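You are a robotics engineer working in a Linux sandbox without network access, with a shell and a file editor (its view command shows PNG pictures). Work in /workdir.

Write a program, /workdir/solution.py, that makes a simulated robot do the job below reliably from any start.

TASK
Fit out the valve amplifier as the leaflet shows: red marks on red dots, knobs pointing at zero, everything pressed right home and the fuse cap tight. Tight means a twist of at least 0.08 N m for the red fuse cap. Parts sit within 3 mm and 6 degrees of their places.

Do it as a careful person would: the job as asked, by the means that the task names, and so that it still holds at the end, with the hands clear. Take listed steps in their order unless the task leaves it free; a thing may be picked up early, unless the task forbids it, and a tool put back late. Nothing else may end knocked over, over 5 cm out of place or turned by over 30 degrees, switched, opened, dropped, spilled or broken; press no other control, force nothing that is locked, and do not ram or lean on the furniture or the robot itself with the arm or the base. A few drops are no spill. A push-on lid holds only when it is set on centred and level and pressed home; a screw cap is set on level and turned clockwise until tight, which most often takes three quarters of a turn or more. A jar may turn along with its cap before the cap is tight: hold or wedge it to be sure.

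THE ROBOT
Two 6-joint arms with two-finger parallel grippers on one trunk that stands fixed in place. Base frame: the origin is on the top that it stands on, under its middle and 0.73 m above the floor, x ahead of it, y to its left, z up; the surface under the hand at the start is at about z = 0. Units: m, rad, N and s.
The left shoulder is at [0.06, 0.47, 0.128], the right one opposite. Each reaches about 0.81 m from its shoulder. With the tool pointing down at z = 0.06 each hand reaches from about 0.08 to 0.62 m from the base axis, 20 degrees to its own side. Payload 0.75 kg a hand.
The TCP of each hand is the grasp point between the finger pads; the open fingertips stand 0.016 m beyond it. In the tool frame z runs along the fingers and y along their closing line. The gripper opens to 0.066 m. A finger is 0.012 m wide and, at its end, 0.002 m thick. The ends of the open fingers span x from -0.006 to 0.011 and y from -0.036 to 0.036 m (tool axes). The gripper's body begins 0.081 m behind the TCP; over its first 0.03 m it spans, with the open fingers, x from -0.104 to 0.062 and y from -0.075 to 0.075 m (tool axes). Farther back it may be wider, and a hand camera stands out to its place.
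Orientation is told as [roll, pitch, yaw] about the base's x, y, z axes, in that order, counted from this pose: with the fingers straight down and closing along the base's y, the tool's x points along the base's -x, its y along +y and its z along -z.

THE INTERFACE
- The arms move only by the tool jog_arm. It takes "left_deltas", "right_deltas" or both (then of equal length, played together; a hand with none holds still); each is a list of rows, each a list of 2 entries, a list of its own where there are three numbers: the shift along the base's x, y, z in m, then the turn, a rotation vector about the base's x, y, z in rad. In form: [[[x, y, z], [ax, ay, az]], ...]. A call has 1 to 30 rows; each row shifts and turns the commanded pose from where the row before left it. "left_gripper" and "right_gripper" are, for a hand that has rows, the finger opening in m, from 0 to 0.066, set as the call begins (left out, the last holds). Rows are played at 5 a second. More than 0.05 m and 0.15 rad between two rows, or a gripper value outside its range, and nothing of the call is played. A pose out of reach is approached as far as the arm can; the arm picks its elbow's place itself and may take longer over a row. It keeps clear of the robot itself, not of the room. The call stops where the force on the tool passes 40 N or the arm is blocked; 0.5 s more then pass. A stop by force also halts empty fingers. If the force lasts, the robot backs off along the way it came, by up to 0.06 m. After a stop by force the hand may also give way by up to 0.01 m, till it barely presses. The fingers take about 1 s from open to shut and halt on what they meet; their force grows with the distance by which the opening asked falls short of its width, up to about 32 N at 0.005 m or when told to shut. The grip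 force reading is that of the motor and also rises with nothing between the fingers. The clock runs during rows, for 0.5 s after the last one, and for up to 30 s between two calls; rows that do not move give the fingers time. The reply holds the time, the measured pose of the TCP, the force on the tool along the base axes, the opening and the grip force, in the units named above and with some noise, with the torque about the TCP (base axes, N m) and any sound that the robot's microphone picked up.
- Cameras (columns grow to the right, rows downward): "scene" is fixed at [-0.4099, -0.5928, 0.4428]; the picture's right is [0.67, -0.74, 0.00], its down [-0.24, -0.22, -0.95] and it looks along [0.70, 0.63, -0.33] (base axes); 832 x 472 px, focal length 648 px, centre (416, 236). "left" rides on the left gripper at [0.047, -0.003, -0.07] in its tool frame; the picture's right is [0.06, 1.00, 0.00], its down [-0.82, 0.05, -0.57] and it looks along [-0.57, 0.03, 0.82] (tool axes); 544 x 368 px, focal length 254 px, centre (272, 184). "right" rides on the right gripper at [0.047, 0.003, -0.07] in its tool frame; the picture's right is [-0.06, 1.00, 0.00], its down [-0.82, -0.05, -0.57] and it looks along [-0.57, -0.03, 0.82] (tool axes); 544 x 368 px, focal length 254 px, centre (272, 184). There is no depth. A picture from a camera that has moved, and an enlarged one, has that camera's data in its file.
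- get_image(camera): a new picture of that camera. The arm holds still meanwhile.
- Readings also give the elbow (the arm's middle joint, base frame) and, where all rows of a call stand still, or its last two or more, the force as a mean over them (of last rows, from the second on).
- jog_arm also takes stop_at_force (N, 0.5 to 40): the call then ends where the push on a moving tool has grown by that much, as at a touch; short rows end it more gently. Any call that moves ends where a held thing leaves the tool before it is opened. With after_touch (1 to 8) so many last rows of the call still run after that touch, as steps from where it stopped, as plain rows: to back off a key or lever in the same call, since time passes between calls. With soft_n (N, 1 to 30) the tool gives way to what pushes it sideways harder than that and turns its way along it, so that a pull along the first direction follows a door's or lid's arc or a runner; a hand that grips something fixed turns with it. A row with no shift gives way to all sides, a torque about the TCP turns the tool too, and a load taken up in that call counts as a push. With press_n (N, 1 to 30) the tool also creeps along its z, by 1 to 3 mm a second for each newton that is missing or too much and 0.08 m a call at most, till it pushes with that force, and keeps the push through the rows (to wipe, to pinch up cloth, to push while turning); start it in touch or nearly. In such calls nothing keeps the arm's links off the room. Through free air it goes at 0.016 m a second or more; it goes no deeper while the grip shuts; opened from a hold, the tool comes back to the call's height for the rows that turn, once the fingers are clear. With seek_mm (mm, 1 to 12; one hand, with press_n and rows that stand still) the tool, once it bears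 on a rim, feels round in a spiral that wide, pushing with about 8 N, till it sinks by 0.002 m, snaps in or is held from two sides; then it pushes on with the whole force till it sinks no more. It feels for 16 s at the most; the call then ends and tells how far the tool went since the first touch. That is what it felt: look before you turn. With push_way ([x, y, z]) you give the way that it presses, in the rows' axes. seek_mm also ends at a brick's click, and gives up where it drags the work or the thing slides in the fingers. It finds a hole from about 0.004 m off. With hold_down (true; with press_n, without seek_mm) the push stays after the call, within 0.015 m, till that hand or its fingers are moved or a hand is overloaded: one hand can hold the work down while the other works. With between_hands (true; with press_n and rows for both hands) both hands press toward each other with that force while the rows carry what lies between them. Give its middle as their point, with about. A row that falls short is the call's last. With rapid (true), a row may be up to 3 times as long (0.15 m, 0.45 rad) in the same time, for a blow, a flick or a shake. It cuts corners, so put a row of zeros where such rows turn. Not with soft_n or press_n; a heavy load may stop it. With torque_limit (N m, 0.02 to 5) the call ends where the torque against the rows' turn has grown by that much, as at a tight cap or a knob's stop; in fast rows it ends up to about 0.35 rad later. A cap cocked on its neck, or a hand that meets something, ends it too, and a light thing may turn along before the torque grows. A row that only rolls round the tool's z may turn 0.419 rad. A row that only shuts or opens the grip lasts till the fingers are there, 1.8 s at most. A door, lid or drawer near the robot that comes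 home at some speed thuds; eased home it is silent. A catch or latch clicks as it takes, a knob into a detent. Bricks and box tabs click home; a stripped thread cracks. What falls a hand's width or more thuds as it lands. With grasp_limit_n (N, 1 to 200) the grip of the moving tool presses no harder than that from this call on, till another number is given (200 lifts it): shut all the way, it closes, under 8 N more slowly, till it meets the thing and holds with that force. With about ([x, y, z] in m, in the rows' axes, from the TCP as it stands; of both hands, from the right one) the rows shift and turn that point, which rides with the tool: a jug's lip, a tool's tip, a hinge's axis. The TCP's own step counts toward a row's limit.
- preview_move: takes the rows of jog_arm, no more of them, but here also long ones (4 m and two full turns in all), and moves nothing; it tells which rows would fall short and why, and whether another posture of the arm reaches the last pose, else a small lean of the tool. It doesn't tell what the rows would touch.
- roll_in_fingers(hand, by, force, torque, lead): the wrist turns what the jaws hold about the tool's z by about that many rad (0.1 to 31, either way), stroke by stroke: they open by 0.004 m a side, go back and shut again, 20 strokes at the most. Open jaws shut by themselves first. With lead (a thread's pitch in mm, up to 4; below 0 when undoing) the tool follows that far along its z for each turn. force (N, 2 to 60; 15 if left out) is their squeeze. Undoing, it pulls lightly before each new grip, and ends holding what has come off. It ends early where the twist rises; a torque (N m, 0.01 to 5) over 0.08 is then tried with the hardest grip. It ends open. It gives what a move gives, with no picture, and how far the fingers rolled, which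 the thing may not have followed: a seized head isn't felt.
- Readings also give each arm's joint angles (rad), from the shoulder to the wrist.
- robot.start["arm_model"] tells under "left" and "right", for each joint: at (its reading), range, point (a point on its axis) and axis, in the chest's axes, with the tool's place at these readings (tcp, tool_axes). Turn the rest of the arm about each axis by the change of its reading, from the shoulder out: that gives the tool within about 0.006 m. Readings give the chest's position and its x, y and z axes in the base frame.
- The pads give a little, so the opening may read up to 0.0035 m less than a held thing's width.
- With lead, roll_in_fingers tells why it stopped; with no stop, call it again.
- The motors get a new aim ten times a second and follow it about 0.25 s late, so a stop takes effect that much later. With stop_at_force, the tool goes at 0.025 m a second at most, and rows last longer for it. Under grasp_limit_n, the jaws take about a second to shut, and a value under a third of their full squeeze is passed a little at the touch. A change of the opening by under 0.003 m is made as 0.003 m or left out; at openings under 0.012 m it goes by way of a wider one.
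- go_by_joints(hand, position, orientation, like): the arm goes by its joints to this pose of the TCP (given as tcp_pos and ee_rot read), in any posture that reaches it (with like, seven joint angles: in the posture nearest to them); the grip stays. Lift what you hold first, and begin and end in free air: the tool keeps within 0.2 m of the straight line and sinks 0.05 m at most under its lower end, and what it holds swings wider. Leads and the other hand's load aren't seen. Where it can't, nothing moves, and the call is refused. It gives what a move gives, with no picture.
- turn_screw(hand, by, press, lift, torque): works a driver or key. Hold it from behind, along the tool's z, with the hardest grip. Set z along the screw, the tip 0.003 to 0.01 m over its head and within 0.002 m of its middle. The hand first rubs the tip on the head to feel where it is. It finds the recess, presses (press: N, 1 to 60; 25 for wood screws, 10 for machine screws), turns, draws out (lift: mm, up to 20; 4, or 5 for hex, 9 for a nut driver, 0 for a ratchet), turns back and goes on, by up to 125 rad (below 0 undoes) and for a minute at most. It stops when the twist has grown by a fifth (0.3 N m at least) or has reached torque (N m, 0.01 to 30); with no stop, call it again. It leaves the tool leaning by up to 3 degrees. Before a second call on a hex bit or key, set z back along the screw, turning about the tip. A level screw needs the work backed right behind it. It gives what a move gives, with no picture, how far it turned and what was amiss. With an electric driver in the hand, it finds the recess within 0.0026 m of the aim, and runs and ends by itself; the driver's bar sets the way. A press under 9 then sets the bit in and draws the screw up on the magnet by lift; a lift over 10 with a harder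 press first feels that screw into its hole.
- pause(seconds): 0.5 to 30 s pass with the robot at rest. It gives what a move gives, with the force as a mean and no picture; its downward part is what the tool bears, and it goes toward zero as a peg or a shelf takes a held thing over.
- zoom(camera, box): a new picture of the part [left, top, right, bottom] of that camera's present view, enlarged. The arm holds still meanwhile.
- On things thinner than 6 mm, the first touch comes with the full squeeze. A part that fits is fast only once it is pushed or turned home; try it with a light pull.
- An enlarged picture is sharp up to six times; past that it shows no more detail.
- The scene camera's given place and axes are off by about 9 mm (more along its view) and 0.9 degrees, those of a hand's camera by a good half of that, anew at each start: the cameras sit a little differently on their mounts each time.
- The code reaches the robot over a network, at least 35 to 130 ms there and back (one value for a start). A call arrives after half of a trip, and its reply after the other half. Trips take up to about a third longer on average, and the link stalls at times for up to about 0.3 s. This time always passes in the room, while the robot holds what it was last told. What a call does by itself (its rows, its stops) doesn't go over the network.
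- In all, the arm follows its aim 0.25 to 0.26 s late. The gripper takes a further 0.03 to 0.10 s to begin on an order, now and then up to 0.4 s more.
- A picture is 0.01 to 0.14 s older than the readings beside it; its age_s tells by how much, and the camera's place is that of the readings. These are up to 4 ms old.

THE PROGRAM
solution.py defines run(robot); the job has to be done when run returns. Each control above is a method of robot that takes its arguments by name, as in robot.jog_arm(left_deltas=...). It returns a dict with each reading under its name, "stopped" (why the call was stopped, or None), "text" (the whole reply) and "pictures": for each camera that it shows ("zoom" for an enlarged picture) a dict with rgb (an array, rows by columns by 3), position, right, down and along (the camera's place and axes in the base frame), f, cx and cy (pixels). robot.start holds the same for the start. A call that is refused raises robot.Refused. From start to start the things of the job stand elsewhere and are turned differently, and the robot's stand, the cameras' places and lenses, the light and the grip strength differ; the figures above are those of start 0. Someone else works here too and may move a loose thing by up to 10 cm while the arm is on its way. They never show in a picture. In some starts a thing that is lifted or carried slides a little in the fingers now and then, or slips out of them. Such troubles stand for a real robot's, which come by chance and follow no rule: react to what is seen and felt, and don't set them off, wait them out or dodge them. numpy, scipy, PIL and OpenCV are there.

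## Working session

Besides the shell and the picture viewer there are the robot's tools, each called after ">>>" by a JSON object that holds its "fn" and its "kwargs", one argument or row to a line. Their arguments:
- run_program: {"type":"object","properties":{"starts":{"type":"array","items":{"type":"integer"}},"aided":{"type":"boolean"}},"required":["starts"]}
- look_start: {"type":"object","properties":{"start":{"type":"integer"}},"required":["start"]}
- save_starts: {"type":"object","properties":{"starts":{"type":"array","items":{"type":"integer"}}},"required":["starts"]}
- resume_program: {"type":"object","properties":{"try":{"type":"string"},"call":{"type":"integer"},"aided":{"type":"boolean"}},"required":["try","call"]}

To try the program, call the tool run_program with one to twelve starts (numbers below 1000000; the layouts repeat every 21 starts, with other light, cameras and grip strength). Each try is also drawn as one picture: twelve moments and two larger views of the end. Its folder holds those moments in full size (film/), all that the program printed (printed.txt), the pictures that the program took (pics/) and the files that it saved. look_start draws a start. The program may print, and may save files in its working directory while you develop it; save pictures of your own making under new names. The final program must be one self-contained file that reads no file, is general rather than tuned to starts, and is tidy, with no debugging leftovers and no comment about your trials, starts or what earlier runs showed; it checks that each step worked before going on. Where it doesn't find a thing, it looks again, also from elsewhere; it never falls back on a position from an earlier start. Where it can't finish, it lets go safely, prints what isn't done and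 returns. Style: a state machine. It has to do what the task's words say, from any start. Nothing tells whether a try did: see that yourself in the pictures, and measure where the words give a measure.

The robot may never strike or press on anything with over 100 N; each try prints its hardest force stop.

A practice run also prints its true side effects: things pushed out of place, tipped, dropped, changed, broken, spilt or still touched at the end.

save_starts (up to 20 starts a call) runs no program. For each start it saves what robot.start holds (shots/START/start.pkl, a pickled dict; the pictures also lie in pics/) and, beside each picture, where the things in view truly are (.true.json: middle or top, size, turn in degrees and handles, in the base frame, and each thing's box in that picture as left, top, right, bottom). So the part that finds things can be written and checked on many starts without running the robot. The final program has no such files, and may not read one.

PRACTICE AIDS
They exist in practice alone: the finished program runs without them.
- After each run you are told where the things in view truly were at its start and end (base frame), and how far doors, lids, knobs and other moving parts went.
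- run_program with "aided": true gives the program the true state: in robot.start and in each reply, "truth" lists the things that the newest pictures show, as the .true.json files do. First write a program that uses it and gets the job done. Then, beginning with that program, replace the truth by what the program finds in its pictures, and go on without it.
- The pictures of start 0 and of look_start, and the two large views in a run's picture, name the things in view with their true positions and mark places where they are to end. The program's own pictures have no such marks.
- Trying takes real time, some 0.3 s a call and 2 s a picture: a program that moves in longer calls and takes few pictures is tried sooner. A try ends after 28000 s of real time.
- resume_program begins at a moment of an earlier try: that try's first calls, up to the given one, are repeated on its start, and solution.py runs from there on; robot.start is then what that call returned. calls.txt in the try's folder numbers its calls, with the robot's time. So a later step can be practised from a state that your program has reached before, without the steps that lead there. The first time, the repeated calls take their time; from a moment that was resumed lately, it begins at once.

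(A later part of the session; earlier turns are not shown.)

```bash
cd /workdir && cat src/62_examining.py src/64_finding.py src/70_cell.py
```

```text
# ------------------------------------------------------------------------------------------------
# Fitting things at rest and things in a hand
# ------------------------------------------------------------------------------------------------

FAINT_FIT, GOOD_FIT, FAIR_FIT, PLAIN_FIT = 0.18, 0.3, 0.35, 0.5
WIDE_REACHES = 5 * MM, 3 * MM, 1.5 * MM, MM


def floor_under(thing):
    """The height below which a thing that stands in a block is hidden."""
    return thing.kind.stances[0].floor if upright(thing.pose) else -1.0


def fit_resting(views, thing, reaches, slack=0.01, marks=False):
    """Fits a thing that rests as before, up to about the slack from where it was."""
    shape = thing.kind.shape
    if upright(thing.pose):
        frame, tumble = on_table(*thing.middle[:2], heading(thing.pose), thing.middle[2]), (0.01, 0.01)
    else:
        frame = on_table(*thing.middle[:2], np.arctan2(thing.pose[1, 2], thing.pose[0, 2]), thing.middle[2])
        tumble = (0.15 if marks else 0.005, 0.015)
    spin = 0.2 if marks or not upright(thing.pose) or len(thing.kind.stances[0].turns) > 1 else 1e-4
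    return fit_outlines(views, shape.pieces if marks else shape.body, thing.pose, frame,
                        [slack, slack, 1.2 * MM, *tumble, spin], reaches, floor_under(thing))


def find_near(views, kind, point, radius, stances=None, cell=2 * MM):
    """The best fit of a thing of that kind, resting in any way, within the radius of the point."""
    steps = np.arange(-round(radius / cell), round(radius / cell) + 1) * cell
    shifts = plane(steps, steps, 0.0).reshape(-1, 3)
    fits = []
    for rest in stances or kind.stances:
        poses = on_table(point[0], point[1], rest.turns) @ rest.pose
        scores = sum(scan_outline(view, kind.shape.body, poses, shifts, cell, floor=rest.floor,
                                  spacing=max(1.5 * cell, kind.size / 30)) for view in views)
        best_pose, best_shift = np.unravel_index(scores.argmax(), scores.shape)
        guess = Thing(kind, shift(shifts[best_shift]) @ poses[best_pose])
        fits.append((fit_resting(views, guess, (2.5 * cell, 3 * MM, 1.5 * MM)), rest.odds))
    return max(fits, key=lambda entry: entry[0].score * entry[1])[0]


def find_holder(view, expected, radius):
    """The fit of the fuse holder on the plate, within the radius of the expected pose."""
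    steps = np.arange(-radius, radius + MM / 2, MM)
    shifts = plane(steps, steps, 0.0).reshape(-1, 3) @ expected[:3, :3].T
    start = shift(shifts[scan_outline(view, HOLDER_SHAPE.body, expected[None], shifts, MM).argmax()]) @ expected
    return fit_outlines([view], HOLDER_SHAPE.body, expected, expected, [radius, radius, 0.7 * MM, 1e-4, 1e-4, 1e-4],
                        (2 * MM, 1.2 * MM), start=start)


def mark_shown(view, fit, shape):
    """Whether the fit found the mark that tells a part's turn: by its edges, or as redder than beside it."""
    index = len(shape.body)
    line = shape.marks[0].corners.mean(0) + np.outer(np.linspace(-4, 4, 9), UP * MM)
    colours = sample(view.logs(0.7), view.project(moved(fit.pose @ turn("z", np.array([0, -0.35, 0.35])), line)))
    on, *beside = np.median(colours[..., 0] - colours[..., 1], 1)
    return fit.amount[index] > 0.012 and (fit.support[index] > 0.5 or on - min(beside) > 0.3)


def pivot(thing, grip):
    """The frame between the pads that hold a part: y across them and z along the part."""
    frame = thing.pose @ grip.pose @ shift(UP * grip.back)
    frame[:3, 0] = unit(np.cross(frame[:3, 1], thing.pose[:3, 2] - 1e-3 * frame[:3, 2]))
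    frame[:3, 2] = np.cross(frame[:3, 0], frame[:3, 1])
    return frame


def likely_errors(kind):
    """Poses in a part's frame to begin fits from, where its edges could be taken for each other."""
    if kind is FUSE:
        return shift(np.outer([0, -5, 5], UP * MM))
    return turn("z", DEG * np.array([0, -7, 7] if kind.shape.marks else [0]))


def best_fit(fits):
    return max(fits, key=lambda fit: fit.score)


def fit_held(views, thing, grip, reaches, slack=1.0, floor=-1.0, starts=(np.eye(4),)):
    """Fits a part that the fingers hold; it can slide and swing between the pads, and roll a little."""
    roll = 0.15 if thing.kind.shape.marks else 0.015
    doubt = [4 * MM * slack, 1.5 * MM, 5 * MM * slack, 0.015, thing.kind.swing * slack, roll]
    return best_fit(fit_outlines(views, thing.kind.shape.pieces, thing.pose, pivot(thing, grip), doubt, reaches, floor,
                                 thing.pose @ start) for start in starts)


def search_held(view, thing, grip):
    """Fits a part that may have slid or swung far between the pads."""
    frame, cell = pivot(thing, grip), 2 * MM
    poses = frame @ turn("y", DEG * np.arange(-120, 121, 6)) @ inverse(frame) @ thing.pose
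    along, aside = grid(np.arange(-9, 10) * cell, np.arange(-9, 10) * cell)
    shifts = np.outer(along, frame[:3, 2]) + np.outer(aside, frame[:3, 0])
    scores = scan_outline(view, thing.kind.shape.body, poses, shifts, cell, spacing=thing.kind.size / 30)
    best_pose, best_shift = np.unravel_index(scores.argmax(), scores.shape)
    guess = Thing(thing.kind, shift(shifts[best_shift]) @ poses[best_pose])
    return fit_held([view], guess, replace(grip, pose=inverse(guess.pose) @ view.tool), WIDE_REACHES)
# ------------------------------------------------------------------------------------------------
# Finding things anywhere on the table: spots of the right colour and size, then fits of the shape
# ------------------------------------------------------------------------------------------------

MAP_CELL = 4 * MM
MAP_XS, MAP_YS = np.arange(-0.04, 0.66, MAP_CELL), np.arange(-0.54, 0.54, MAP_CELL)
# What there is to find, look-alikes together. The leaflet leans on a board at the table's far side.
INVENTORY = [(LEAFLET,), (GUARD,), (VALVE_BLOCK,), (FUSE_BLOCK,), (CAPACITOR,), (CAP,),
             (LARGE_KNOB, SMALL_KNOB), (SMALL_VALVE, SMALL_VALVE, LARGE_VALVE), (FUSE,)]
FAR_SIDE = np.array([[0.6, y, 0] for y in (0.05, -0.15, 0.25)])


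def seen_from_above(view, height):
    """The view's log colours on a level map, less the table's, and where the map is seen."""
    pixels = view.project(plane(MAP_XS, MAP_YS, height))
    logs, shown = sample(view.logs(1.2), pixels), view.shows_well(pixels)
    table = np.median(logs[shown], axis=0) if shown.any() else 0
    return (logs - table) * shown[..., None], np.float32(shown)


def likely_spots(views, look, radius, height, count):
    """The points at that height round which a patch of that radius has the look most."""
    total, weight = 0.0, 0.5
    for view in views:
        logs, shown = seen_from_above(view, height)
        channel = logs @ np.float32(LOOKS[look])
        (inner, cover), (outer, wide_cover) = ([cv2.GaussianBlur(image, (0, 0), share * radius / MAP_CELL)
                                                for image in (channel, shown)] for share in (0.6, 1.6))
        total = total + inner - cover * outer / (wide_cover + 1e-6)
        weight = weight + cover
    response = total / weight
    peaks = (response == cv2.dilate(response, np.ones((int(radius / MAP_CELL) * 2 + 3,) * 2))) & (response > 0.05)
    return plane(MAP_XS, MAP_YS, height)[peaks][np.argsort(-response[peaks])[:count]]


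def shares_shown(views, thing):
    points = moved(thing.pose, thing.kind.balls[:, :3])
    return np.array([view.shows_well(view.project(points)).mean() for view in views])


def best_views(views, thing):
    """The views that show most of a thing."""
    shares = shares_shown(views, thing)
    ranks = shares - 0.3 * np.array([length(place(view.pose) - thing.middle) for view in views])
    count, least = (len(views), 0.02) if thing.kind is LEAFLET else (3, max(0.6 * shares.max(), 0.1))
    return [views[index] for index in np.argsort(-ranks)[:count] if shares[index] > least]


def rescored(views, kind, fit, odds=1.0):
    """The fit, scored in each view by itself, since the views do not quite agree. It counts less if half hidden."""
    thing = Thing(kind, fit.pose)
    if fit.score <= FAINT_FIT or kind is LEAFLET:
        return fit
    fits = [fit_resting([view], thing, (2.5 * MM, 1.5 * MM), 2 * MM) for view in views]
    score = np.average([each.score for each in fits], weights=[each.amount.sum() + 1e-9 for each in fits])
    return Fit(fit.pose, score * odds * min(0.4 + shares_shown(views, thing).max(), 1))


def candidates(views, bare_views, kind, things, earlier):
    """Yields fits of a kind of thing wherever there may be one: where one was, in a block, or at a likely spot."""
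    for thing in earlier:
        if thing.kind is kind:
            near = best_views(views if floor_under(thing) > 0 else bare_views, thing)
            yield rescored(near, kind, fit_resting(near, thing, WIDE_REACHES[:3])) if near else Fit(thing.pose, FAIR_FIT)
    guesses = []
    for rest in kind.stances:
        if rest.floor > 0:
            guesses += [(0, hole, rest, 4 * MM, views) for hole in holes_for(kind, things)]
        else:
            height, count = place(rest.pose, kind.shape.middle)[2], int(np.clip(1.2 / kind.size, 4, 26))
            spots = FAR_SIDE if kind is LEAFLET else likely_spots(bare_views, *kind.spot, height, count)
            guesses += [(rank, spot, rest, 0.008 + kind.size / 4, bare_views) for rank, spot in enumerate(spots)]
    for _, point, rest, radius, usable in sorted(guesses, key=lambda guess: guess[0]):
        near = best_views(usable, Thing(kind, on_table(*point[:2], 0) @ rest.pose))
        if near:
            yield rescored(near, kind, find_near(near, kind, point, radius, [rest], max(2.5 * MM, radius / 12)), rest.odds)


def identify(kinds, finder, refuted):
    """Finds one thing, with its score, for each of some kinds that may look alike, each at a place of its own.

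    finder(kind) yields fits. A fit counts less where a close look has refuted such a thing.
    """
    places, options = [], {}
    for kind in dict.fromkeys(kinds):
        for fit in finder(kind):
            middle = Thing(kind, fit.pose).middle
            fit.score *= 0.6 ** sum(wrong.kind is kind and length(wrong.middle - middle) < kind.size / 3 for wrong in refuted)
            index = next((i for i, other in enumerate(places) if length(other - middle) < kind.size / 3), len(places))
            places += [middle] * (index == len(places))
            options[kind, index] = max(options.get((kind, index), fit), fit, key=lambda option: option.score)
            if len(kinds) == 1 and kind is not LEAFLET and fit.score > PLAIN_FIT:
                break
    fits = [[options.get((kind, index), Fit(None)) for index in range(len(places))] for kind in kinds]
    scores = np.reshape([[fit.score for fit in row] for row in fits], (len(kinds), len(places)))
    trace("identify", kinds=kinds, scores=scores, places=places)
    return [(Thing(kinds[row], fits[row][column].pose), scores[row, column])
            for row, column in zip(*linear_sum_assignment(scores, True))]


def find_clutter(views):
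    """Boxes round what stands out from the table in all views; what is broad is taken to be tall."""
    maps = [seen_from_above(view, 0.008) for view in views]
    strange = np.min([np.where(shown > 0, np.abs(logs).max(-1), np.inf) for logs, shown in maps], 0)
    occupied, solids = np.uint8(np.isfinite(strange) & (strange > 0.5)), []
    for breadth, height in ((0.012, 0.035), (0.06, 0.15)):
        disc = cv2.getStructuringElement(cv2.MORPH_ELLIPSE, (round(breadth / MAP_CELL),) * 2)
        patches = cv2.morphologyEx(occupied, cv2.MORPH_OPEN, disc, borderValue=0)
        for contour in cv2.findContours(patches, cv2.RETR_EXTERNAL, cv2.CHAIN_APPROX_SIMPLE)[0]:
            middle, sides, angle = cv2.minAreaRect(contour)
            x, y = np.array([MAP_XS[0], MAP_YS[0]]) + MAP_CELL * np.array(middle)
            solids.append(Solid(on_table(x, y, angle * DEG), (*(MAP_CELL * (np.array(sides) + 1) / 2), height)))
    return solids


def take_stock(views, known, earlier, refuted):
    """The things that the views show beside the known ones, and boxes round whatever else is there.

    A part that shows but faintly is listed too, since it gets a close look before it is taken.
    """
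    things, bare_views = list(known), views
    for group in INVENTORY:
        kinds = list(group)
        for thing in known:
            if thing.kind in kinds:
                kinds.remove(thing.kind)
        finder = partial(candidates, views, bare_views, things=things, earlier=earlier)
        found = identify(kinds, finder, refuted) if kinds else []
        plain = [solid.corners for thing, score in found if score >= FAIR_FIT for solid in thing.solids]
        bare_views = [view.without(plain) for view in bare_views]
        things += [thing for thing, score in found if score >= (FAINT_FIT if thing.kind.holds else FAIR_FIT)]
    return things, find_clutter(bare_views)
# ------------------------------------------------------------------------------------------------
# The work cell: both arms and what is known about the things round them
# ------------------------------------------------------------------------------------------------

UNSURVEYED = [box([-0.1, -0.7, 0], [0.8, 0.7, 0.15]), box([0.52, -0.25, 0], [0.8, 0.36, 0.27])]


class Cell:
    """With unrest above zero, choices stray from the cheapest, so that a new try differs from the last."""

    def __init__(self, robot):
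        self.link = Link(robot)
        self.arms = [Arm(self.link, name) for name in SIDES]
        self.chassis = None
        self.things, self.refuted = [], []
        self.clutter = UNSURVEYED
        self.random = np.random.default_rng(0)
        self.unrest = 0.0

    def varied(self, costs):
        return costs + self.unrest * self.random.random(np.shape(costs))

    def other(self, arm):
        return self.arms[1 - self.arms.index(arm)]

    def nearest(self, point):
        return min(self.arms, key=lambda arm: length(point - shoulder_of(arm.side)))

    @property
    def holder(self):
        return next((arm for arm in self.arms if arm.held), None)

    @property
    def fitted(self):
        return [thing for thing in self.things if thing.home is not None]

    @property
    def in_hand(self):
        return [arm.carried() for arm in self.arms if arm.held]

    def loose(self, kind):
        return [thing for thing in self.things if thing.kind is kind and thing.home is None]

    def refute(self, thing):
        """Forgets a thing that is not where it was; returns the setback that this is."""
        self.things.remove(thing)
        self.refuted.append(thing)
        return Missing(thing.kind)

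    def set_chassis(self, pose):
        self.chassis = flattened(pose)
        for thing in self.fitted:
            thing.pose = self.chassis @ thing.home

    # Free space

    def furniture(self, but=None):
        """The solids that stand on the table."""
        held = [arm.held for arm in self.arms]
        solids = [solid for thing in self.things if thing is not but and thing not in held for solid in thing.solids]
        if self.chassis is not None:
            solids += [solid.at(self.chassis) for solid in CHASSIS_SOLIDS]
        return [*solids, *ROBOT_BODY, *WORK_LIMITS, *self.clutter]

    def solids(self, arm):
        other = self.other(arm)
        carried = other.carried().solids if other.held else []
        return [TABLE, *self.furniture(), *arm_solids(other, other.joints), *carried]

    def room(self, arm):
        """How far the arm and its load are from everything else."""
        return arm_clearance(arm, arm.joints[None], self.solids(arm), arm.gap, arm.load)[0]

    def free_gap(self, arm, thing, tools, least, most):
        """The widest gap of the fingers that keeps them clear of all but the thing at the tool poses."""
        room = partial(arm_clearance, arm, arm.reach(tools), self.furniture(thing))
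        needed = np.minimum(room(least) - 0.5 * MM, 4 * MM)
        return next((gap for gap in np.arange(min(most, WIDE_OPEN), least, -3.5 * MM) if all(room(gap) > needed)), least)

    def go(self, arm, goal, gap=None, more=()):
        """Takes the arm through free space to the goal joints."""
        width = arm.gap if gap is None else max(gap, arm.gap)
        for path, pace in routes(arm, goal, [*self.solids(arm), *more], width, arm.load, self.random):
            if arm.can_follow(path):
                return arm.follow(path, min(pace, 0.7 if arm.held else 1.0), gap)
        arm.refused.append(goal)
        raise NoWay(f"no free way for the {arm.name} arm")

    def go_to_best(self, arm, postures, costs, more=(), margin=0.025):
        """Goes to the cheapest free posture that there is a way to; returns its index."""
        order = np.argsort(self.varied(costs))
        gap = None if arm.held else WIDE_OPEN
        solids = [*self.solids(arm), *more]
        free = (index for batch in np.array_split(order, len(order) // 60 + 1)
                for index in batch[arm_clearance(arm, postures[batch], solids, gap or arm.gap, arm.load) > margin])
        for index in itertools.islice((index for index in free if arm.leeway(postures[index]) > 0), 5):
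            try:
                self.go(arm, postures[index], gap)
                return index
            except NoWay:
                continue
        raise NoWay(f"no free posture for the {arm.name} arm")

    def park(self, arm):
        rest = np.array([0.15 * -arm.side, -0.6, 1.85, 0, 1.7, 0]) + arm.offsets
        if np.abs(arm.joints - rest)[:3].max() > 0.1:
            self.go(arm, rest)

    # Looking round

    def sees(self, arm, joints, points, but=None, more=()):
        """For each posture, which of the points show in the picture with nothing in front of them."""
        eyes, which = np.unique(place(tool_pose(arm.side, joints) @ arm.mount).round(3), axis=0, return_inverse=True)
        steps = np.geomspace(0.008, 0.2, 18)[:, None]
        rays = points[:, None] + unit(eyes[:, None] - points)[:, :, None] * steps
        clear = clearance(rays, np.zeros(len(steps)), [*self.furniture(but), *more]) > 0
        return clear[which.ravel()] & in_sight(arm, joints, points)

    def find_chassis(self, arm, doubt):
        """Looks where the chassis was, then over the middle of the table, till it shows."""
        places = [(0.34, 0.0), (0.42, 0.05), (0.25, 0.0), (0.34, 0.15), (0.34, -0.15)]
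        for x, y in places if self.chassis is None else [self.chassis[:2, 3], *places]:
            joints, _, tilt, _ = vantages(arm, [x, y, PLATE], [0.36], DEG * np.array([10, 20, 30]))
            area = plane(x + np.linspace(-0.15, 0.15, 5), y + np.linspace(-0.2, 0.2, 5), PLATE).reshape(-1, 3)
            costs = 0.1 * travel(arm.joints, joints) + tilt - 3 * in_sight(arm, joints, area).mean(1)
            self.go_to_best(arm, joints, costs, UNSURVEYED)
            chassis, seen = search_chassis(arm.look(), doubt, self.chassis)
            if len(seen) >= 6:
                chassis, seen = search_chassis(arm.look(moved(chassis, SPOT_PLACES), 0.02), doubt, chassis)
            trace("chassis", count=len(seen), chassis=chassis, arm=arm)
            if len(seen) >= 14:
                return self.set_chassis(chassis)
        raise Setback("the chassis is nowhere to be seen")

    def sight_chassis(self, arm, wanted=9):
        """Sightings of the chassis from postures as unlike each other as can be."""
        joints, *_ = vantages(arm, place(self.chassis, [-0.035, 0, PLATE]), [0.25, 0.31, 0.38],
                              DEG * np.array([8, 20, 32, 42]), circle(16), circle(16))
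        shown = in_sight(arm, joints, moved(self.chassis, SPOT_PLACES)).mean(1)
        sightings, visited = [], [arm.joints]
        for _ in range(2 * wanted):
            novelty = np.min([length((joints - other) * [3, 2, 2, 2, 2, 0.5]) for other in visited], 0)
            costs = 0.15 * travel(arm.joints, joints) - novelty + 6 * np.maximum(0.85 - shown, 0)
            visited.append(joints[self.go_to_best(arm, joints, costs)])
            view = arm.look(moved(self.chassis, SPOT_PLACES), 0.045)
            found, seen = search_chassis(view, UNCALIBRATED)
            if len(seen) >= 20:
                sightings.append((view, inverse(found) @ view.pose))
                self.set_chassis(found)
            if len(sightings) == wanted:
                return sightings
        raise Setback(f"the {arm.name} camera saw the chassis too seldom")

    def calibrate(self):
        sightings = []
        for arm in self.arms:
            self.park(self.other(arm))
            self.find_chassis(arm, UNCALIBRATED)
            sightings += self.sight_chassis(arm)
        errors = calibrate(self.arms, sightings, self.chassis)
        trace("calibrated", errors=errors.round(1))
        if np.percentile(errors, 75) > 2.0:
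            raise Setback("the sightings of the chassis disagree")
        view, camera = sightings[-1]
        arm = view.arm
        self.set_chassis(tool_pose(arm.side, view.motors + arm.offsets) @ arm.mount @ inverse(camera))

    def overviews(self, arm):
        """Views that together cover the arm's half of the table, with all that is known left out."""
        cells = plane(np.arange(0.0, 0.58, 0.03), arm.side * np.arange(-0.06, 0.5, 0.03), 0.02).reshape(-1, 3)
        cells = cells[np.min([solid.distance(cells) for solid in ROBOT_BODY], 0) > 0]
        targets = plane([0.08, 0.2, 0.32, 0.44, 0.52], arm.side * np.array([0.05, 0.2, 0.35]), 0.0).reshape(-1, 3)
        targets[:, :2] += min(self.unrest, 0.04) * self.random.normal(size=(len(targets), 2))
        joints = np.vstack([vantages(arm, target, [0.36], DEG * np.array([5, 18, 30]), circle(6))[0] for target in targets])
        sight = place(tool_pose(arm.side, joints) @ arm.mount)[:, None] - cells
        covers = in_sight(arm, joints, cells) & (unit(sight)[..., 2] > np.cos(42 * DEG))
        other = self.other(arm)
        known = [*ROBOT_BODY, *(solid.at(self.chassis) for solid in CHASSIS_SOLIDS), *arm_solids(other, other.joints),
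                 *(solid for thing in self.fitted for solid in thing.solids)]
        need, views = np.ones(len(cells)), []
        while (need == 1).mean() > 0.02 and len(views) < 8:
            index = self.go_to_best(arm, joints, 3 * travel(arm.joints, joints) - covers @ need)
            loads = [solid for thing in self.in_hand for solid in thing.solids]
            views.append(arm.look().without([solid.corners for solid in known + loads]))
            need[covers[index]] *= 0.15
        return views

    def survey(self):
        """Finds anew all that is loose on the table."""
        self.clutter, views = UNSURVEYED, []
        for arm in self.arms:
            self.park(self.other(arm))
            views += self.overviews(arm)
        known = self.fitted + self.in_hand
        earlier = [thing for thing in self.things if thing not in known]
        self.things, self.clutter = take_stock(views, known, earlier, self.refuted)
        trace("survey", views=views, cell=self)
```

```bash
cd /workdir && cat src/74_planning.py src/80_handling.py
```

```text
# ------------------------------------------------------------------------------------------------
# Planning a part's way home. Where no one grip suits both ends, the part is set down on the way
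# and taken again, by either hand: upright if that will do (a valve in the block, anything else on
# the table), or else lying in the open.
# ------------------------------------------------------------------------------------------------

LEG_COST, LAST_RESORT = 1.5, 30.0
# The costs that are good enough without any rest on the way, and with upright rests alone.
GOOD_ENOUGH = 2.5, 7.5


def tool_costs(cell, arm, thing, tools, gap, rise):
    """How awkward the tool poses are, infinite where they can't be had.

    The hand has to be able to come and go along its fingers, and to lift the thing by the rise.
    """
    costs = np.full(len(tools), np.inf)
    joints = arm.solve(np.array([tools, shift(UP * rise) @ tools, tools @ shift(-UP * STAND_OFF)]), 0.03)
    fine = np.flatnonzero(np.ptp(joints, axis=0).max(-1) < 0.9)
    for some in np.array_split(fine, len(fine) // 300 + 1):
        room = arm_clearance(arm, joints[:, some], cell.furniture(thing), gap).min(0)
        over_table = arm_clearance(arm, joints[0, some], [TABLE], gap)
        leeway = arm.leeway(joints[:, some]).min(0)
        awkward = np.maximum(1 - leeway / 0.25, 0) ** 2 + np.maximum(1 - room / 0.012, 0) * 1.5
        costs[some] = np.where((room > 1.5 * MM) & (over_table > 0.5 * MM), awkward, np.inf)
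    return costs


def hold_costs(cell, arm, thing, places, grips, rise=STAND_OFF, most_slant=10 * DEG):
    """How ill each grip suits the thing at each place: places by grips. The fingers should close level."""
    poses, gaps = np.array([grip.pose for grip in grips]), np.array([grip.gap for grip in grips])
    slants = np.arcsin(np.abs(places[:, 2, :3] @ poses[:, :3, 1].T).clip(max=1))
    from_above = places[:, 2, :3] @ poses[:, :3, 2].T < 0.05
    costs = np.full(slants.shape, np.inf)
    for gap in np.unique(gaps):
        rows, columns = np.nonzero((slants < most_slant) & from_above & (gaps == gap))
        costs[rows, columns] = tool_costs(cell, arm, thing, places[rows] @ poses[columns], gap, rise)
    return costs + slants / (15 * DEG) + [grip.cost for grip in grips]


def fitting_costs(cell, arm, thing, step, grips):
    """As hold_costs, at the step's homes. It helps if the hand's own camera sees the red mark."""
    poses = np.array([grip.pose for grip in grips])
    costs = 0.5 * np.array([grip.cost for grip in grips])
    if thing.kind in PLUG_INS:
        costs += 0.25 * (1 + unit(place(poses, CAMERA_ON_TOOL)[:, :2])[:, 1])
    rise = thing.kind.depth + thing.kind.headroom
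    return costs + hold_costs(cell, arm, thing, cell.chassis @ step.homes, grips, rise)


def open_places(cell, thing, pose, yaws, count):
    """The pose, taken to some of the places on the table that are well clear of all else."""
    poses = on_table(*grid(np.arange(0.11, 0.52, 0.03), np.arange(-0.33, 0.34, 0.03), yaws)) @ pose
    free = clearance(*placed_balls(poses, thing.kind.balls), cell.furniture(thing)) > 0.022
    return poses[cell.random.permutation(np.flatnonzero(free))[:count]]


def standing_places(cell, thing):
    """Poses in which the thing can be stood upright, but for its turn."""
    if thing.kind in PLUG_INS:
        others = [other.middle for other in cell.things if other is not thing and other.kind in PLUG_INS]
        return shift(np.reshape([hole for hole in holes_for(thing.kind, cell.things)
                                 if all(length((hole - middle)[:2]) > 0.03 for middle in others)], (-1, 3)))
    yaws, count = (circle(12)[:6], 400) if thing.kind is GUARD else ([0.0], 40 * (thing.kind is not FUSE))
    return open_places(cell, thing, thing.kind.stances[0].pose, yaws, count)


def lying_places(cell, thing):
    """Poses in which the thing can be laid down, but for its turn."""
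    can_lie = thing.kind in (*PLUG_INS, GUARD)
    return open_places(cell, thing, thing.kind.stances[can_lie].pose, circle(12), 300 * can_lie)


class Plan:
    """What it costs to get a part home with each grip, and from each rest.

    places: where it could be set down; a rest is such a place and a turn about the part's own axis
    tables: hold_costs at the places; arms by places by sides by grips from one side
    direct, endings: the costs of getting home at once, and in the best way; arms by sides by grips
    remaining: the costs from the rests on; places by turns
    """

    def __init__(self, cell, thing, step):
        self.cell, self.thing, self.step = cell, thing, step
        self.grips, self.sides = grips_for(thing.kind), thing.kind.sides
        self.places, self.remaining = np.empty((0, 4, 4)), np.empty((0, self.sides))
        self.finders = [standing_places, lying_places]
        direct = self.by_sides(lambda arm: fitting_costs(cell, arm, thing, replace(step, turns=np.zeros(1)), self.grips))
        self.direct = np.min([np.roll(direct[:, 0], side, 1)
                              for side in range(0, self.sides, self.sides // len(step.turns))], 0)
        self.tables = direct[:, :0]
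        self.endings = self.direct + (0 if thing.turn_known else np.inf)

    def by_sides(self, costs_for):
        costs = np.array([costs_for(arm) for arm in self.cell.arms], np.float32)
        return costs.reshape(*costs.shape[:2], self.sides, len(self.grips) // self.sides)

    def spread(self, endings, remaining):
        """Lowers the endings and the remaining costs by what each makes of the other."""
        endings, remaining = endings.copy(), remaining.copy()
        for _ in range(3):
            for side in range(self.sides):
                onward = (self.tables + np.roll(endings, side, 1)[:, None]).min((0, 2, 3))
                remaining[:, side] = np.minimum(remaining[:, side], LEG_COST + onward)
            for side in range(self.sides):
                onward = (self.tables + remaining[:, side, None, None]).min(1, initial=np.inf)
                endings = np.minimum(endings, np.roll(onward, -side, 1))
        return endings, remaining

    def widen(self):
        """Takes the next kind of rests into the plan. The mark of a part is sure to show only when it stands."""
        places = self.finders.pop(0)(self.cell, self.thing)
        table = self.by_sides(lambda arm: hold_costs(self.cell, arm, self.thing, places, self.grips))
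        self.places, self.tables = np.vstack([self.places, places]), np.hstack([self.tables, table])
        unknown = np.full((len(self.places), self.sides), LAST_RESORT, np.float32)
        self.endings, self.remaining = self.spread(self.direct, unknown)
        if not self.thing.turn_known:
            standing = np.where(upright(self.places)[:, None], self.remaining, unknown)
            self.endings, self.remaining = self.spread(self.direct + np.inf, standing)

    def choose_grip(self):
        """The arm and the grip with which to take the part from where it rests."""
        cell, thing = self.cell, self.thing
        first = cell.varied(self.by_sides(
            lambda arm: hold_costs(cell, arm, thing, thing.pose[None], self.grips, most_slant=35 * DEG))[:, 0])
        for enough in GOOD_ENOUGH:
            if np.isfinite(first).any() and (first + self.endings).min() > enough:
                self.widen()
        costs = (first + self.endings).reshape(len(cell.arms), -1)
        if not np.isfinite(costs).any():
            raise Setback(f"no hand can take the {thing.kind.name} from where it is")
        which, index = np.unravel_index(costs.argmin(), costs.shape)
        trace("grip", cost=costs.min(), arm=cell.arms[which], grip=self.grips[index])
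        return cell.arms[which], self.grips[index]

    def rest_costs(self, arm):
        """All rests, and what it costs to get the held part home by way of each."""
        rests = (self.places[:, None] @ turn("z", circle(self.sides))).reshape(-1, 4, 4)
        return rests, hold_costs(self.cell, arm, self.thing, rests, [arm.grip])[:, 0] + self.remaining.ravel()

    def choose_home(self, arm):
        """The held part's home in the chassis frame, or None if it has to be set down first."""
        costs = fitting_costs(self.cell, arm, self.thing, self.step, [arm.grip])[:, 0]
        by_way_of_rests = self.rest_costs(arm)[1].min(initial=np.inf)
        trace("place", cost=costs.min(), index=by_way_of_rests)
        direct = self.thing.turn_known and costs.min() < by_way_of_rests + 0.5
        return self.step.homes[self.cell.varied(costs).argmin()] if direct else None

    def choose_rest(self, arm, in_the_open):
        """Where to set the held part down; as it hangs now if it has no better rest."""
        while True:
            rests, costs = self.rest_costs(arm)
            costs[upright(rests) & (in_the_open and self.thing.kind in PLUG_INS)] = np.inf
            costs += 2 * length(place(rests) - place(arm.carried().pose))
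            if costs.min(initial=np.inf) < LAST_RESORT or not self.finders:
                return rests[self.cell.varied(costs).argmin()] if np.isfinite(costs).any() else self.last_rest(arm)
            self.widen()

    def last_rest(self, arm):
        pose = shift(-arm.carried().middle) @ arm.held.pose
        pose[2, 3] -= moved(pose, self.thing.kind.shape.corners)[:, 2].min()
        places = open_places(self.cell, self.thing, pose, circle(12), 300)
        costs = tool_costs(self.cell, arm, self.thing, places @ arm.grip.pose, arm.grip.gap, STAND_OFF)
        if not np.isfinite(costs).any():
            raise Setback(f"there is no place for the {self.thing.kind.name} as it is held")
        return places[self.cell.varied(costs + length(place(places)[:, :2] - [0.3, 0])).argmin()]
# ------------------------------------------------------------------------------------------------
# Looking closely, taking and setting down
# ------------------------------------------------------------------------------------------------

def close_look(arm, thing, margin):
    """A picture enlarged round a thing."""
    return arm.look(moved(thing.pose, thing.kind.balls[:, :3]), margin)


def go_and_look(cell, thing, tilts, liking=None):
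    """Looks at a thing from close by, with the nearer camera if it can; liking rates the directions to look from."""
    distance = max(0.2, 2.0 * length(np.ptp(thing.kind.shape.corners, axis=0)))
    points = moved(thing.pose, thing.kind.balls[:, :3])
    points = points[points[:, 2] > floor_under(thing)][::max(1, len(points) // 12)]
    nearer = cell.nearest(thing.middle)
    for arm, shares in ((nearer, (1, 1.3)), (nearer, (0.7, 1.7)), (cell.other(nearer), (0.7, 1, 1.3, 1.7))):
        joints, far, tilt, azimuth = vantages(arm, thing.middle, distance * np.array(shares), DEG * np.array(tilts))
        if len(joints):
            costs = 0.12 * travel(arm.joints, joints) + far - 2 * cell.sees(arm, joints, points, thing).mean(1)
            costs += tilt if liking is None else -liking(-pointing(azimuth, tilt, 0)[:, :3, 2])
            cell.park(cell.other(arm))
            with suppress(NoWay):
                cell.go_to_best(arm, joints, costs)
                return close_look(arm, thing, 0.03)
    raise Setback(f"no camera can get at the {thing.kind.name}")


def locate(cell, thing):
    """Finds the thing's pose from close by, and tells it from its look-alike; returns the view."""
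    tilts = (5, 20, 35, 50) if floor_under(thing) < 0 else (25, 35) if thing.kind is FUSE else (45, 55)
    view = go_and_look(cell, thing, tilts)
    radius = min(0.012 + thing.kind.size / 6, 0.028)
    fit = find_near([view], thing.kind, thing.middle, radius)
    for other in cell.loose(LOOK_ALIKES.get(thing.kind))[:1]:
        rival = find_near([view], other.kind, thing.middle, radius)
        trace("rival", score=rival.score)
        if rival.score > max(fit.score + 0.03, GOOD_FIT):
            thing.kind, other.kind, fit = other.kind, thing.kind, rival
    trace("locate", view=view, thing=thing, fit=fit)
    if fit.score < GOOD_FIT:
        raise cell.refute(thing)
    thing.pose = fit.pose
    return view


def find_mark(cell, thing, view):
    """Finds how a part is turned about its axis, from as many sides as it takes.

    If the mark does not show, it is taken to be on the side that was seen least.
    """
    shape, turns = thing.kind.shape, circle(36)
    facing = place(thing.pose @ turn("z", turns), [0, -1, 0]) - place(thing.pose)
    unseen = np.ones(len(facing))
    for attempt in range(4):
        if attempt:
            view = go_and_look(cell, thing, (20, 35, 50, 60),
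                               lambda ways: 4 * (ways @ facing.T > 0.45) @ unseen / unseen.sum())
        body = fit_resting([view], thing, WIDE_REACHES[:3], 4 * MM)
        turned = Thing(thing.kind, best_turn([view], shape, body.pose, floor_under(thing)))
        fit = fit_resting([view], turned, (2 * MM, 1.2 * MM), marks=True)
        trace("mark", view=view, thing=thing, fit=fit)
        thing.turn_known = mark_shown(view, fit, shape)
        if thing.turn_known:
            thing.pose = fit.pose
            return
        unseen *= 1 - 0.9 * np.clip(2 * facing @ unit(place(view.pose) - thing.middle), 0, 1)
    thing.pose = thing.pose @ turn("z", turns[unseen.argmax()])


def way_in(tool):
    """Tool poses on the way from the stand-off to the given one."""
    return tool @ shift(-UP * np.linspace(STAND_OFF, 0, 5)[:, None])


def last_look(arm, thing):
    """The pose of a thing as the hand that is about to take it sees it."""
    view = close_look(arm, thing, 0.012)
    fit = fit_resting([view], thing, WIDE_REACHES[:3], 4 * MM)
    trace("last look", view=view, thing=thing, fit=fit)
    if fit.score < GOOD_FIT:
        raise Setback(f"the {thing.kind.name} does not show before the fingers")
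    return fit.pose


def take(cell, arm, thing, grip):
    """Takes hold of a thing at rest, after a last look from just before it, and lifts it."""
    cell.park(cell.other(arm))
    for _ in range(3):
        stand_off = way_in(thing.pose @ grip.pose)[:1]
        cell.go(arm, arm.reach(stand_off)[0], cell.free_gap(arm, thing, stand_off, grip.gap, WIDE_OPEN))
        expected, thing.pose = thing.pose, last_look(arm, thing)
        if length(place(thing.pose) - place(expected)) < 6 * MM:
            break
    target = thing.pose @ grip.pose
    onward, gap = target[:3, 2], cell.free_gap(arm, thing, way_in(target), grip.gap, grip.width + 0.024)
    arm.set_gap(gap)
    arm.line(shift(-onward * 0.03) @ target)
    arm.settle(shift(-onward * 0.03) @ target, onward, tolerance=(gap - grip.width) / 6, tries=2)
    arm.line(target, 0.15)
    arm.settle(target, onward, tolerance=1.2 * MM, tries=2)
    arm.set_gap(0.0)
    trace("closed", arm=arm, thing=thing, grip=grip, target=target, gap=gap)
    if not grip.width - 6 * MM < arm.opening < grip.width + 3 * MM:
        arm.set_gap(gap)
        raise Setback(f"the fingers did not close on the {thing.kind.name}")
    arm.held, arm.grip = thing, replace(grip, pose=inverse(thing.pose) @ arm.tool)
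    arm.back_off(UP)
    update_hold(arm)


def update_hold(arm):
    """Finds with the hand's own camera how the part sits in the fingers; returns whether it has stayed."""
    thing = arm.carried()
    if arm.has_lost_hold():
        raise Setback(f"the {thing.kind.name} slipped out of the fingers")
    view = close_look(arm, thing, 0.01)
    fit = fit_held([view], thing, arm.grip, (2.5 * MM, 1.5 * MM, MM), slack=0.1)
    slid = fit_held([view], thing, arm.grip, WIDE_REACHES)
    trace("slid", score=slid.score, kept=fit.score)
    if slid.score > fit.score + 0.08:
        fit = slid
    if fit.score < PLAIN_FIT:
        wide = arm.look()
        swung = search_held(wide, thing, arm.grip)
        stayed = fit_held([wide], Thing(thing.kind, fit.pose), arm.grip, (1.5 * MM, MM), slack=0.1)
        trace("swung", view=wide, thing=thing, fit=swung, stayed=stayed.score)
        if swung.score > stayed.score + 0.12:
            fit = swung
    trace("held", view=view, thing=thing, fit=fit, arm=arm)
    if fit.score < GOOD_FIT:
        return True
    arm.grip.pose = inverse(fit.pose) @ arm.tool
    corners = thing.kind.shape.corners
    return length(moved(fit.pose, corners) - moved(thing.pose, corners)).max() < 8 * MM


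def check_hold(arm):
    if not update_hold(arm):
        raise Slid(f"the {arm.held.kind.name} has slid in the fingers")


def let_go(cell, arm):
    """Opens the fingers and draws them back."""
    thing, arm.held = arm.carried(), None
    arm.set_gap(cell.free_gap(arm, thing, arm.tool[None], arm.grip.gap, arm.grip.width + 0.02))
    arm.back_off(-arm.tool[:3, 2])


def correct_for_block(cell, arm, rest):
    """The rest in the valve block as the hand that holds a part over it sees it."""
    block, = cell.loose(VALVE_BLOCK)
    view = close_look(arm, block, 0.01).without([body for thing in cell.things if thing.kind in PLUG_INS for body in thing.bodies])
    fit = fit_resting([view], block, WIDE_REACHES[:3], 4 * MM)
    trace("block", view=view, thing=block, fit=fit)
    if fit.amount.sum() < 0.12:
        return rest
    if fit.score < GOOD_FIT:
        raise Missing(VALVE_BLOCK)
    change, block.pose = flattened(fit.pose) @ inverse(flattened(block.pose)), fit.pose
    return change @ rest


def set_down(cell, arm, rest):
    """Sets the held part down in a resting pose; one that stops on the rim of a block's hole feels for it."""
    thing, spare = arm.held, 5 * MM
    in_block = thing.kind in PLUG_INS and upright(rest) and np.isclose(rest[2, 3], BLOCK_TOP)
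    rest = rest @ shift(-PINS_MIDDLE * in_block)
    cell.park(cell.other(arm))
    cell.go(arm, arm.reach(shift(UP * STAND_OFF) @ rest @ arm.grip.pose))
    check_hold(arm)
    if in_block:
        rest = correct_for_block(cell, arm, rest)
    feet = moved(inverse(arm.grip.pose), thing.kind.tips if upright(rest) else [thing.kind.shape.middle])
    above = shift(UP * (in_block * thing.kind.depth + spare)) @ rest @ arm.grip.pose
    arm.line(above, 0.15)
    arm.settle(above, -UP, feet)
    trace("above rest", arm=arm, thing=thing, rest=rest)

    def lower():
        distance = arm.carried().pose[2, 3] - rest[2, 3] + spare
        return arm.push(-UP, distance, feet.mean(0), lambda _: 4.0) - spare

    height = lower()
    if in_block and height > spare:
        arm.seek(-UP, 5)
        height = lower()
    if height > spare or in_block and height < 0.7 * MM - spare:
        arm.back_off(UP)
        raise Missing(VALVE_BLOCK) if in_block else Setback(f"the {thing.kind.name} met something on its way down")
    let_go(cell, arm)
    thing.pose = shift(np.append(place(thing.pose)[:2] - place(rest)[:2], 0)) @ rest
```

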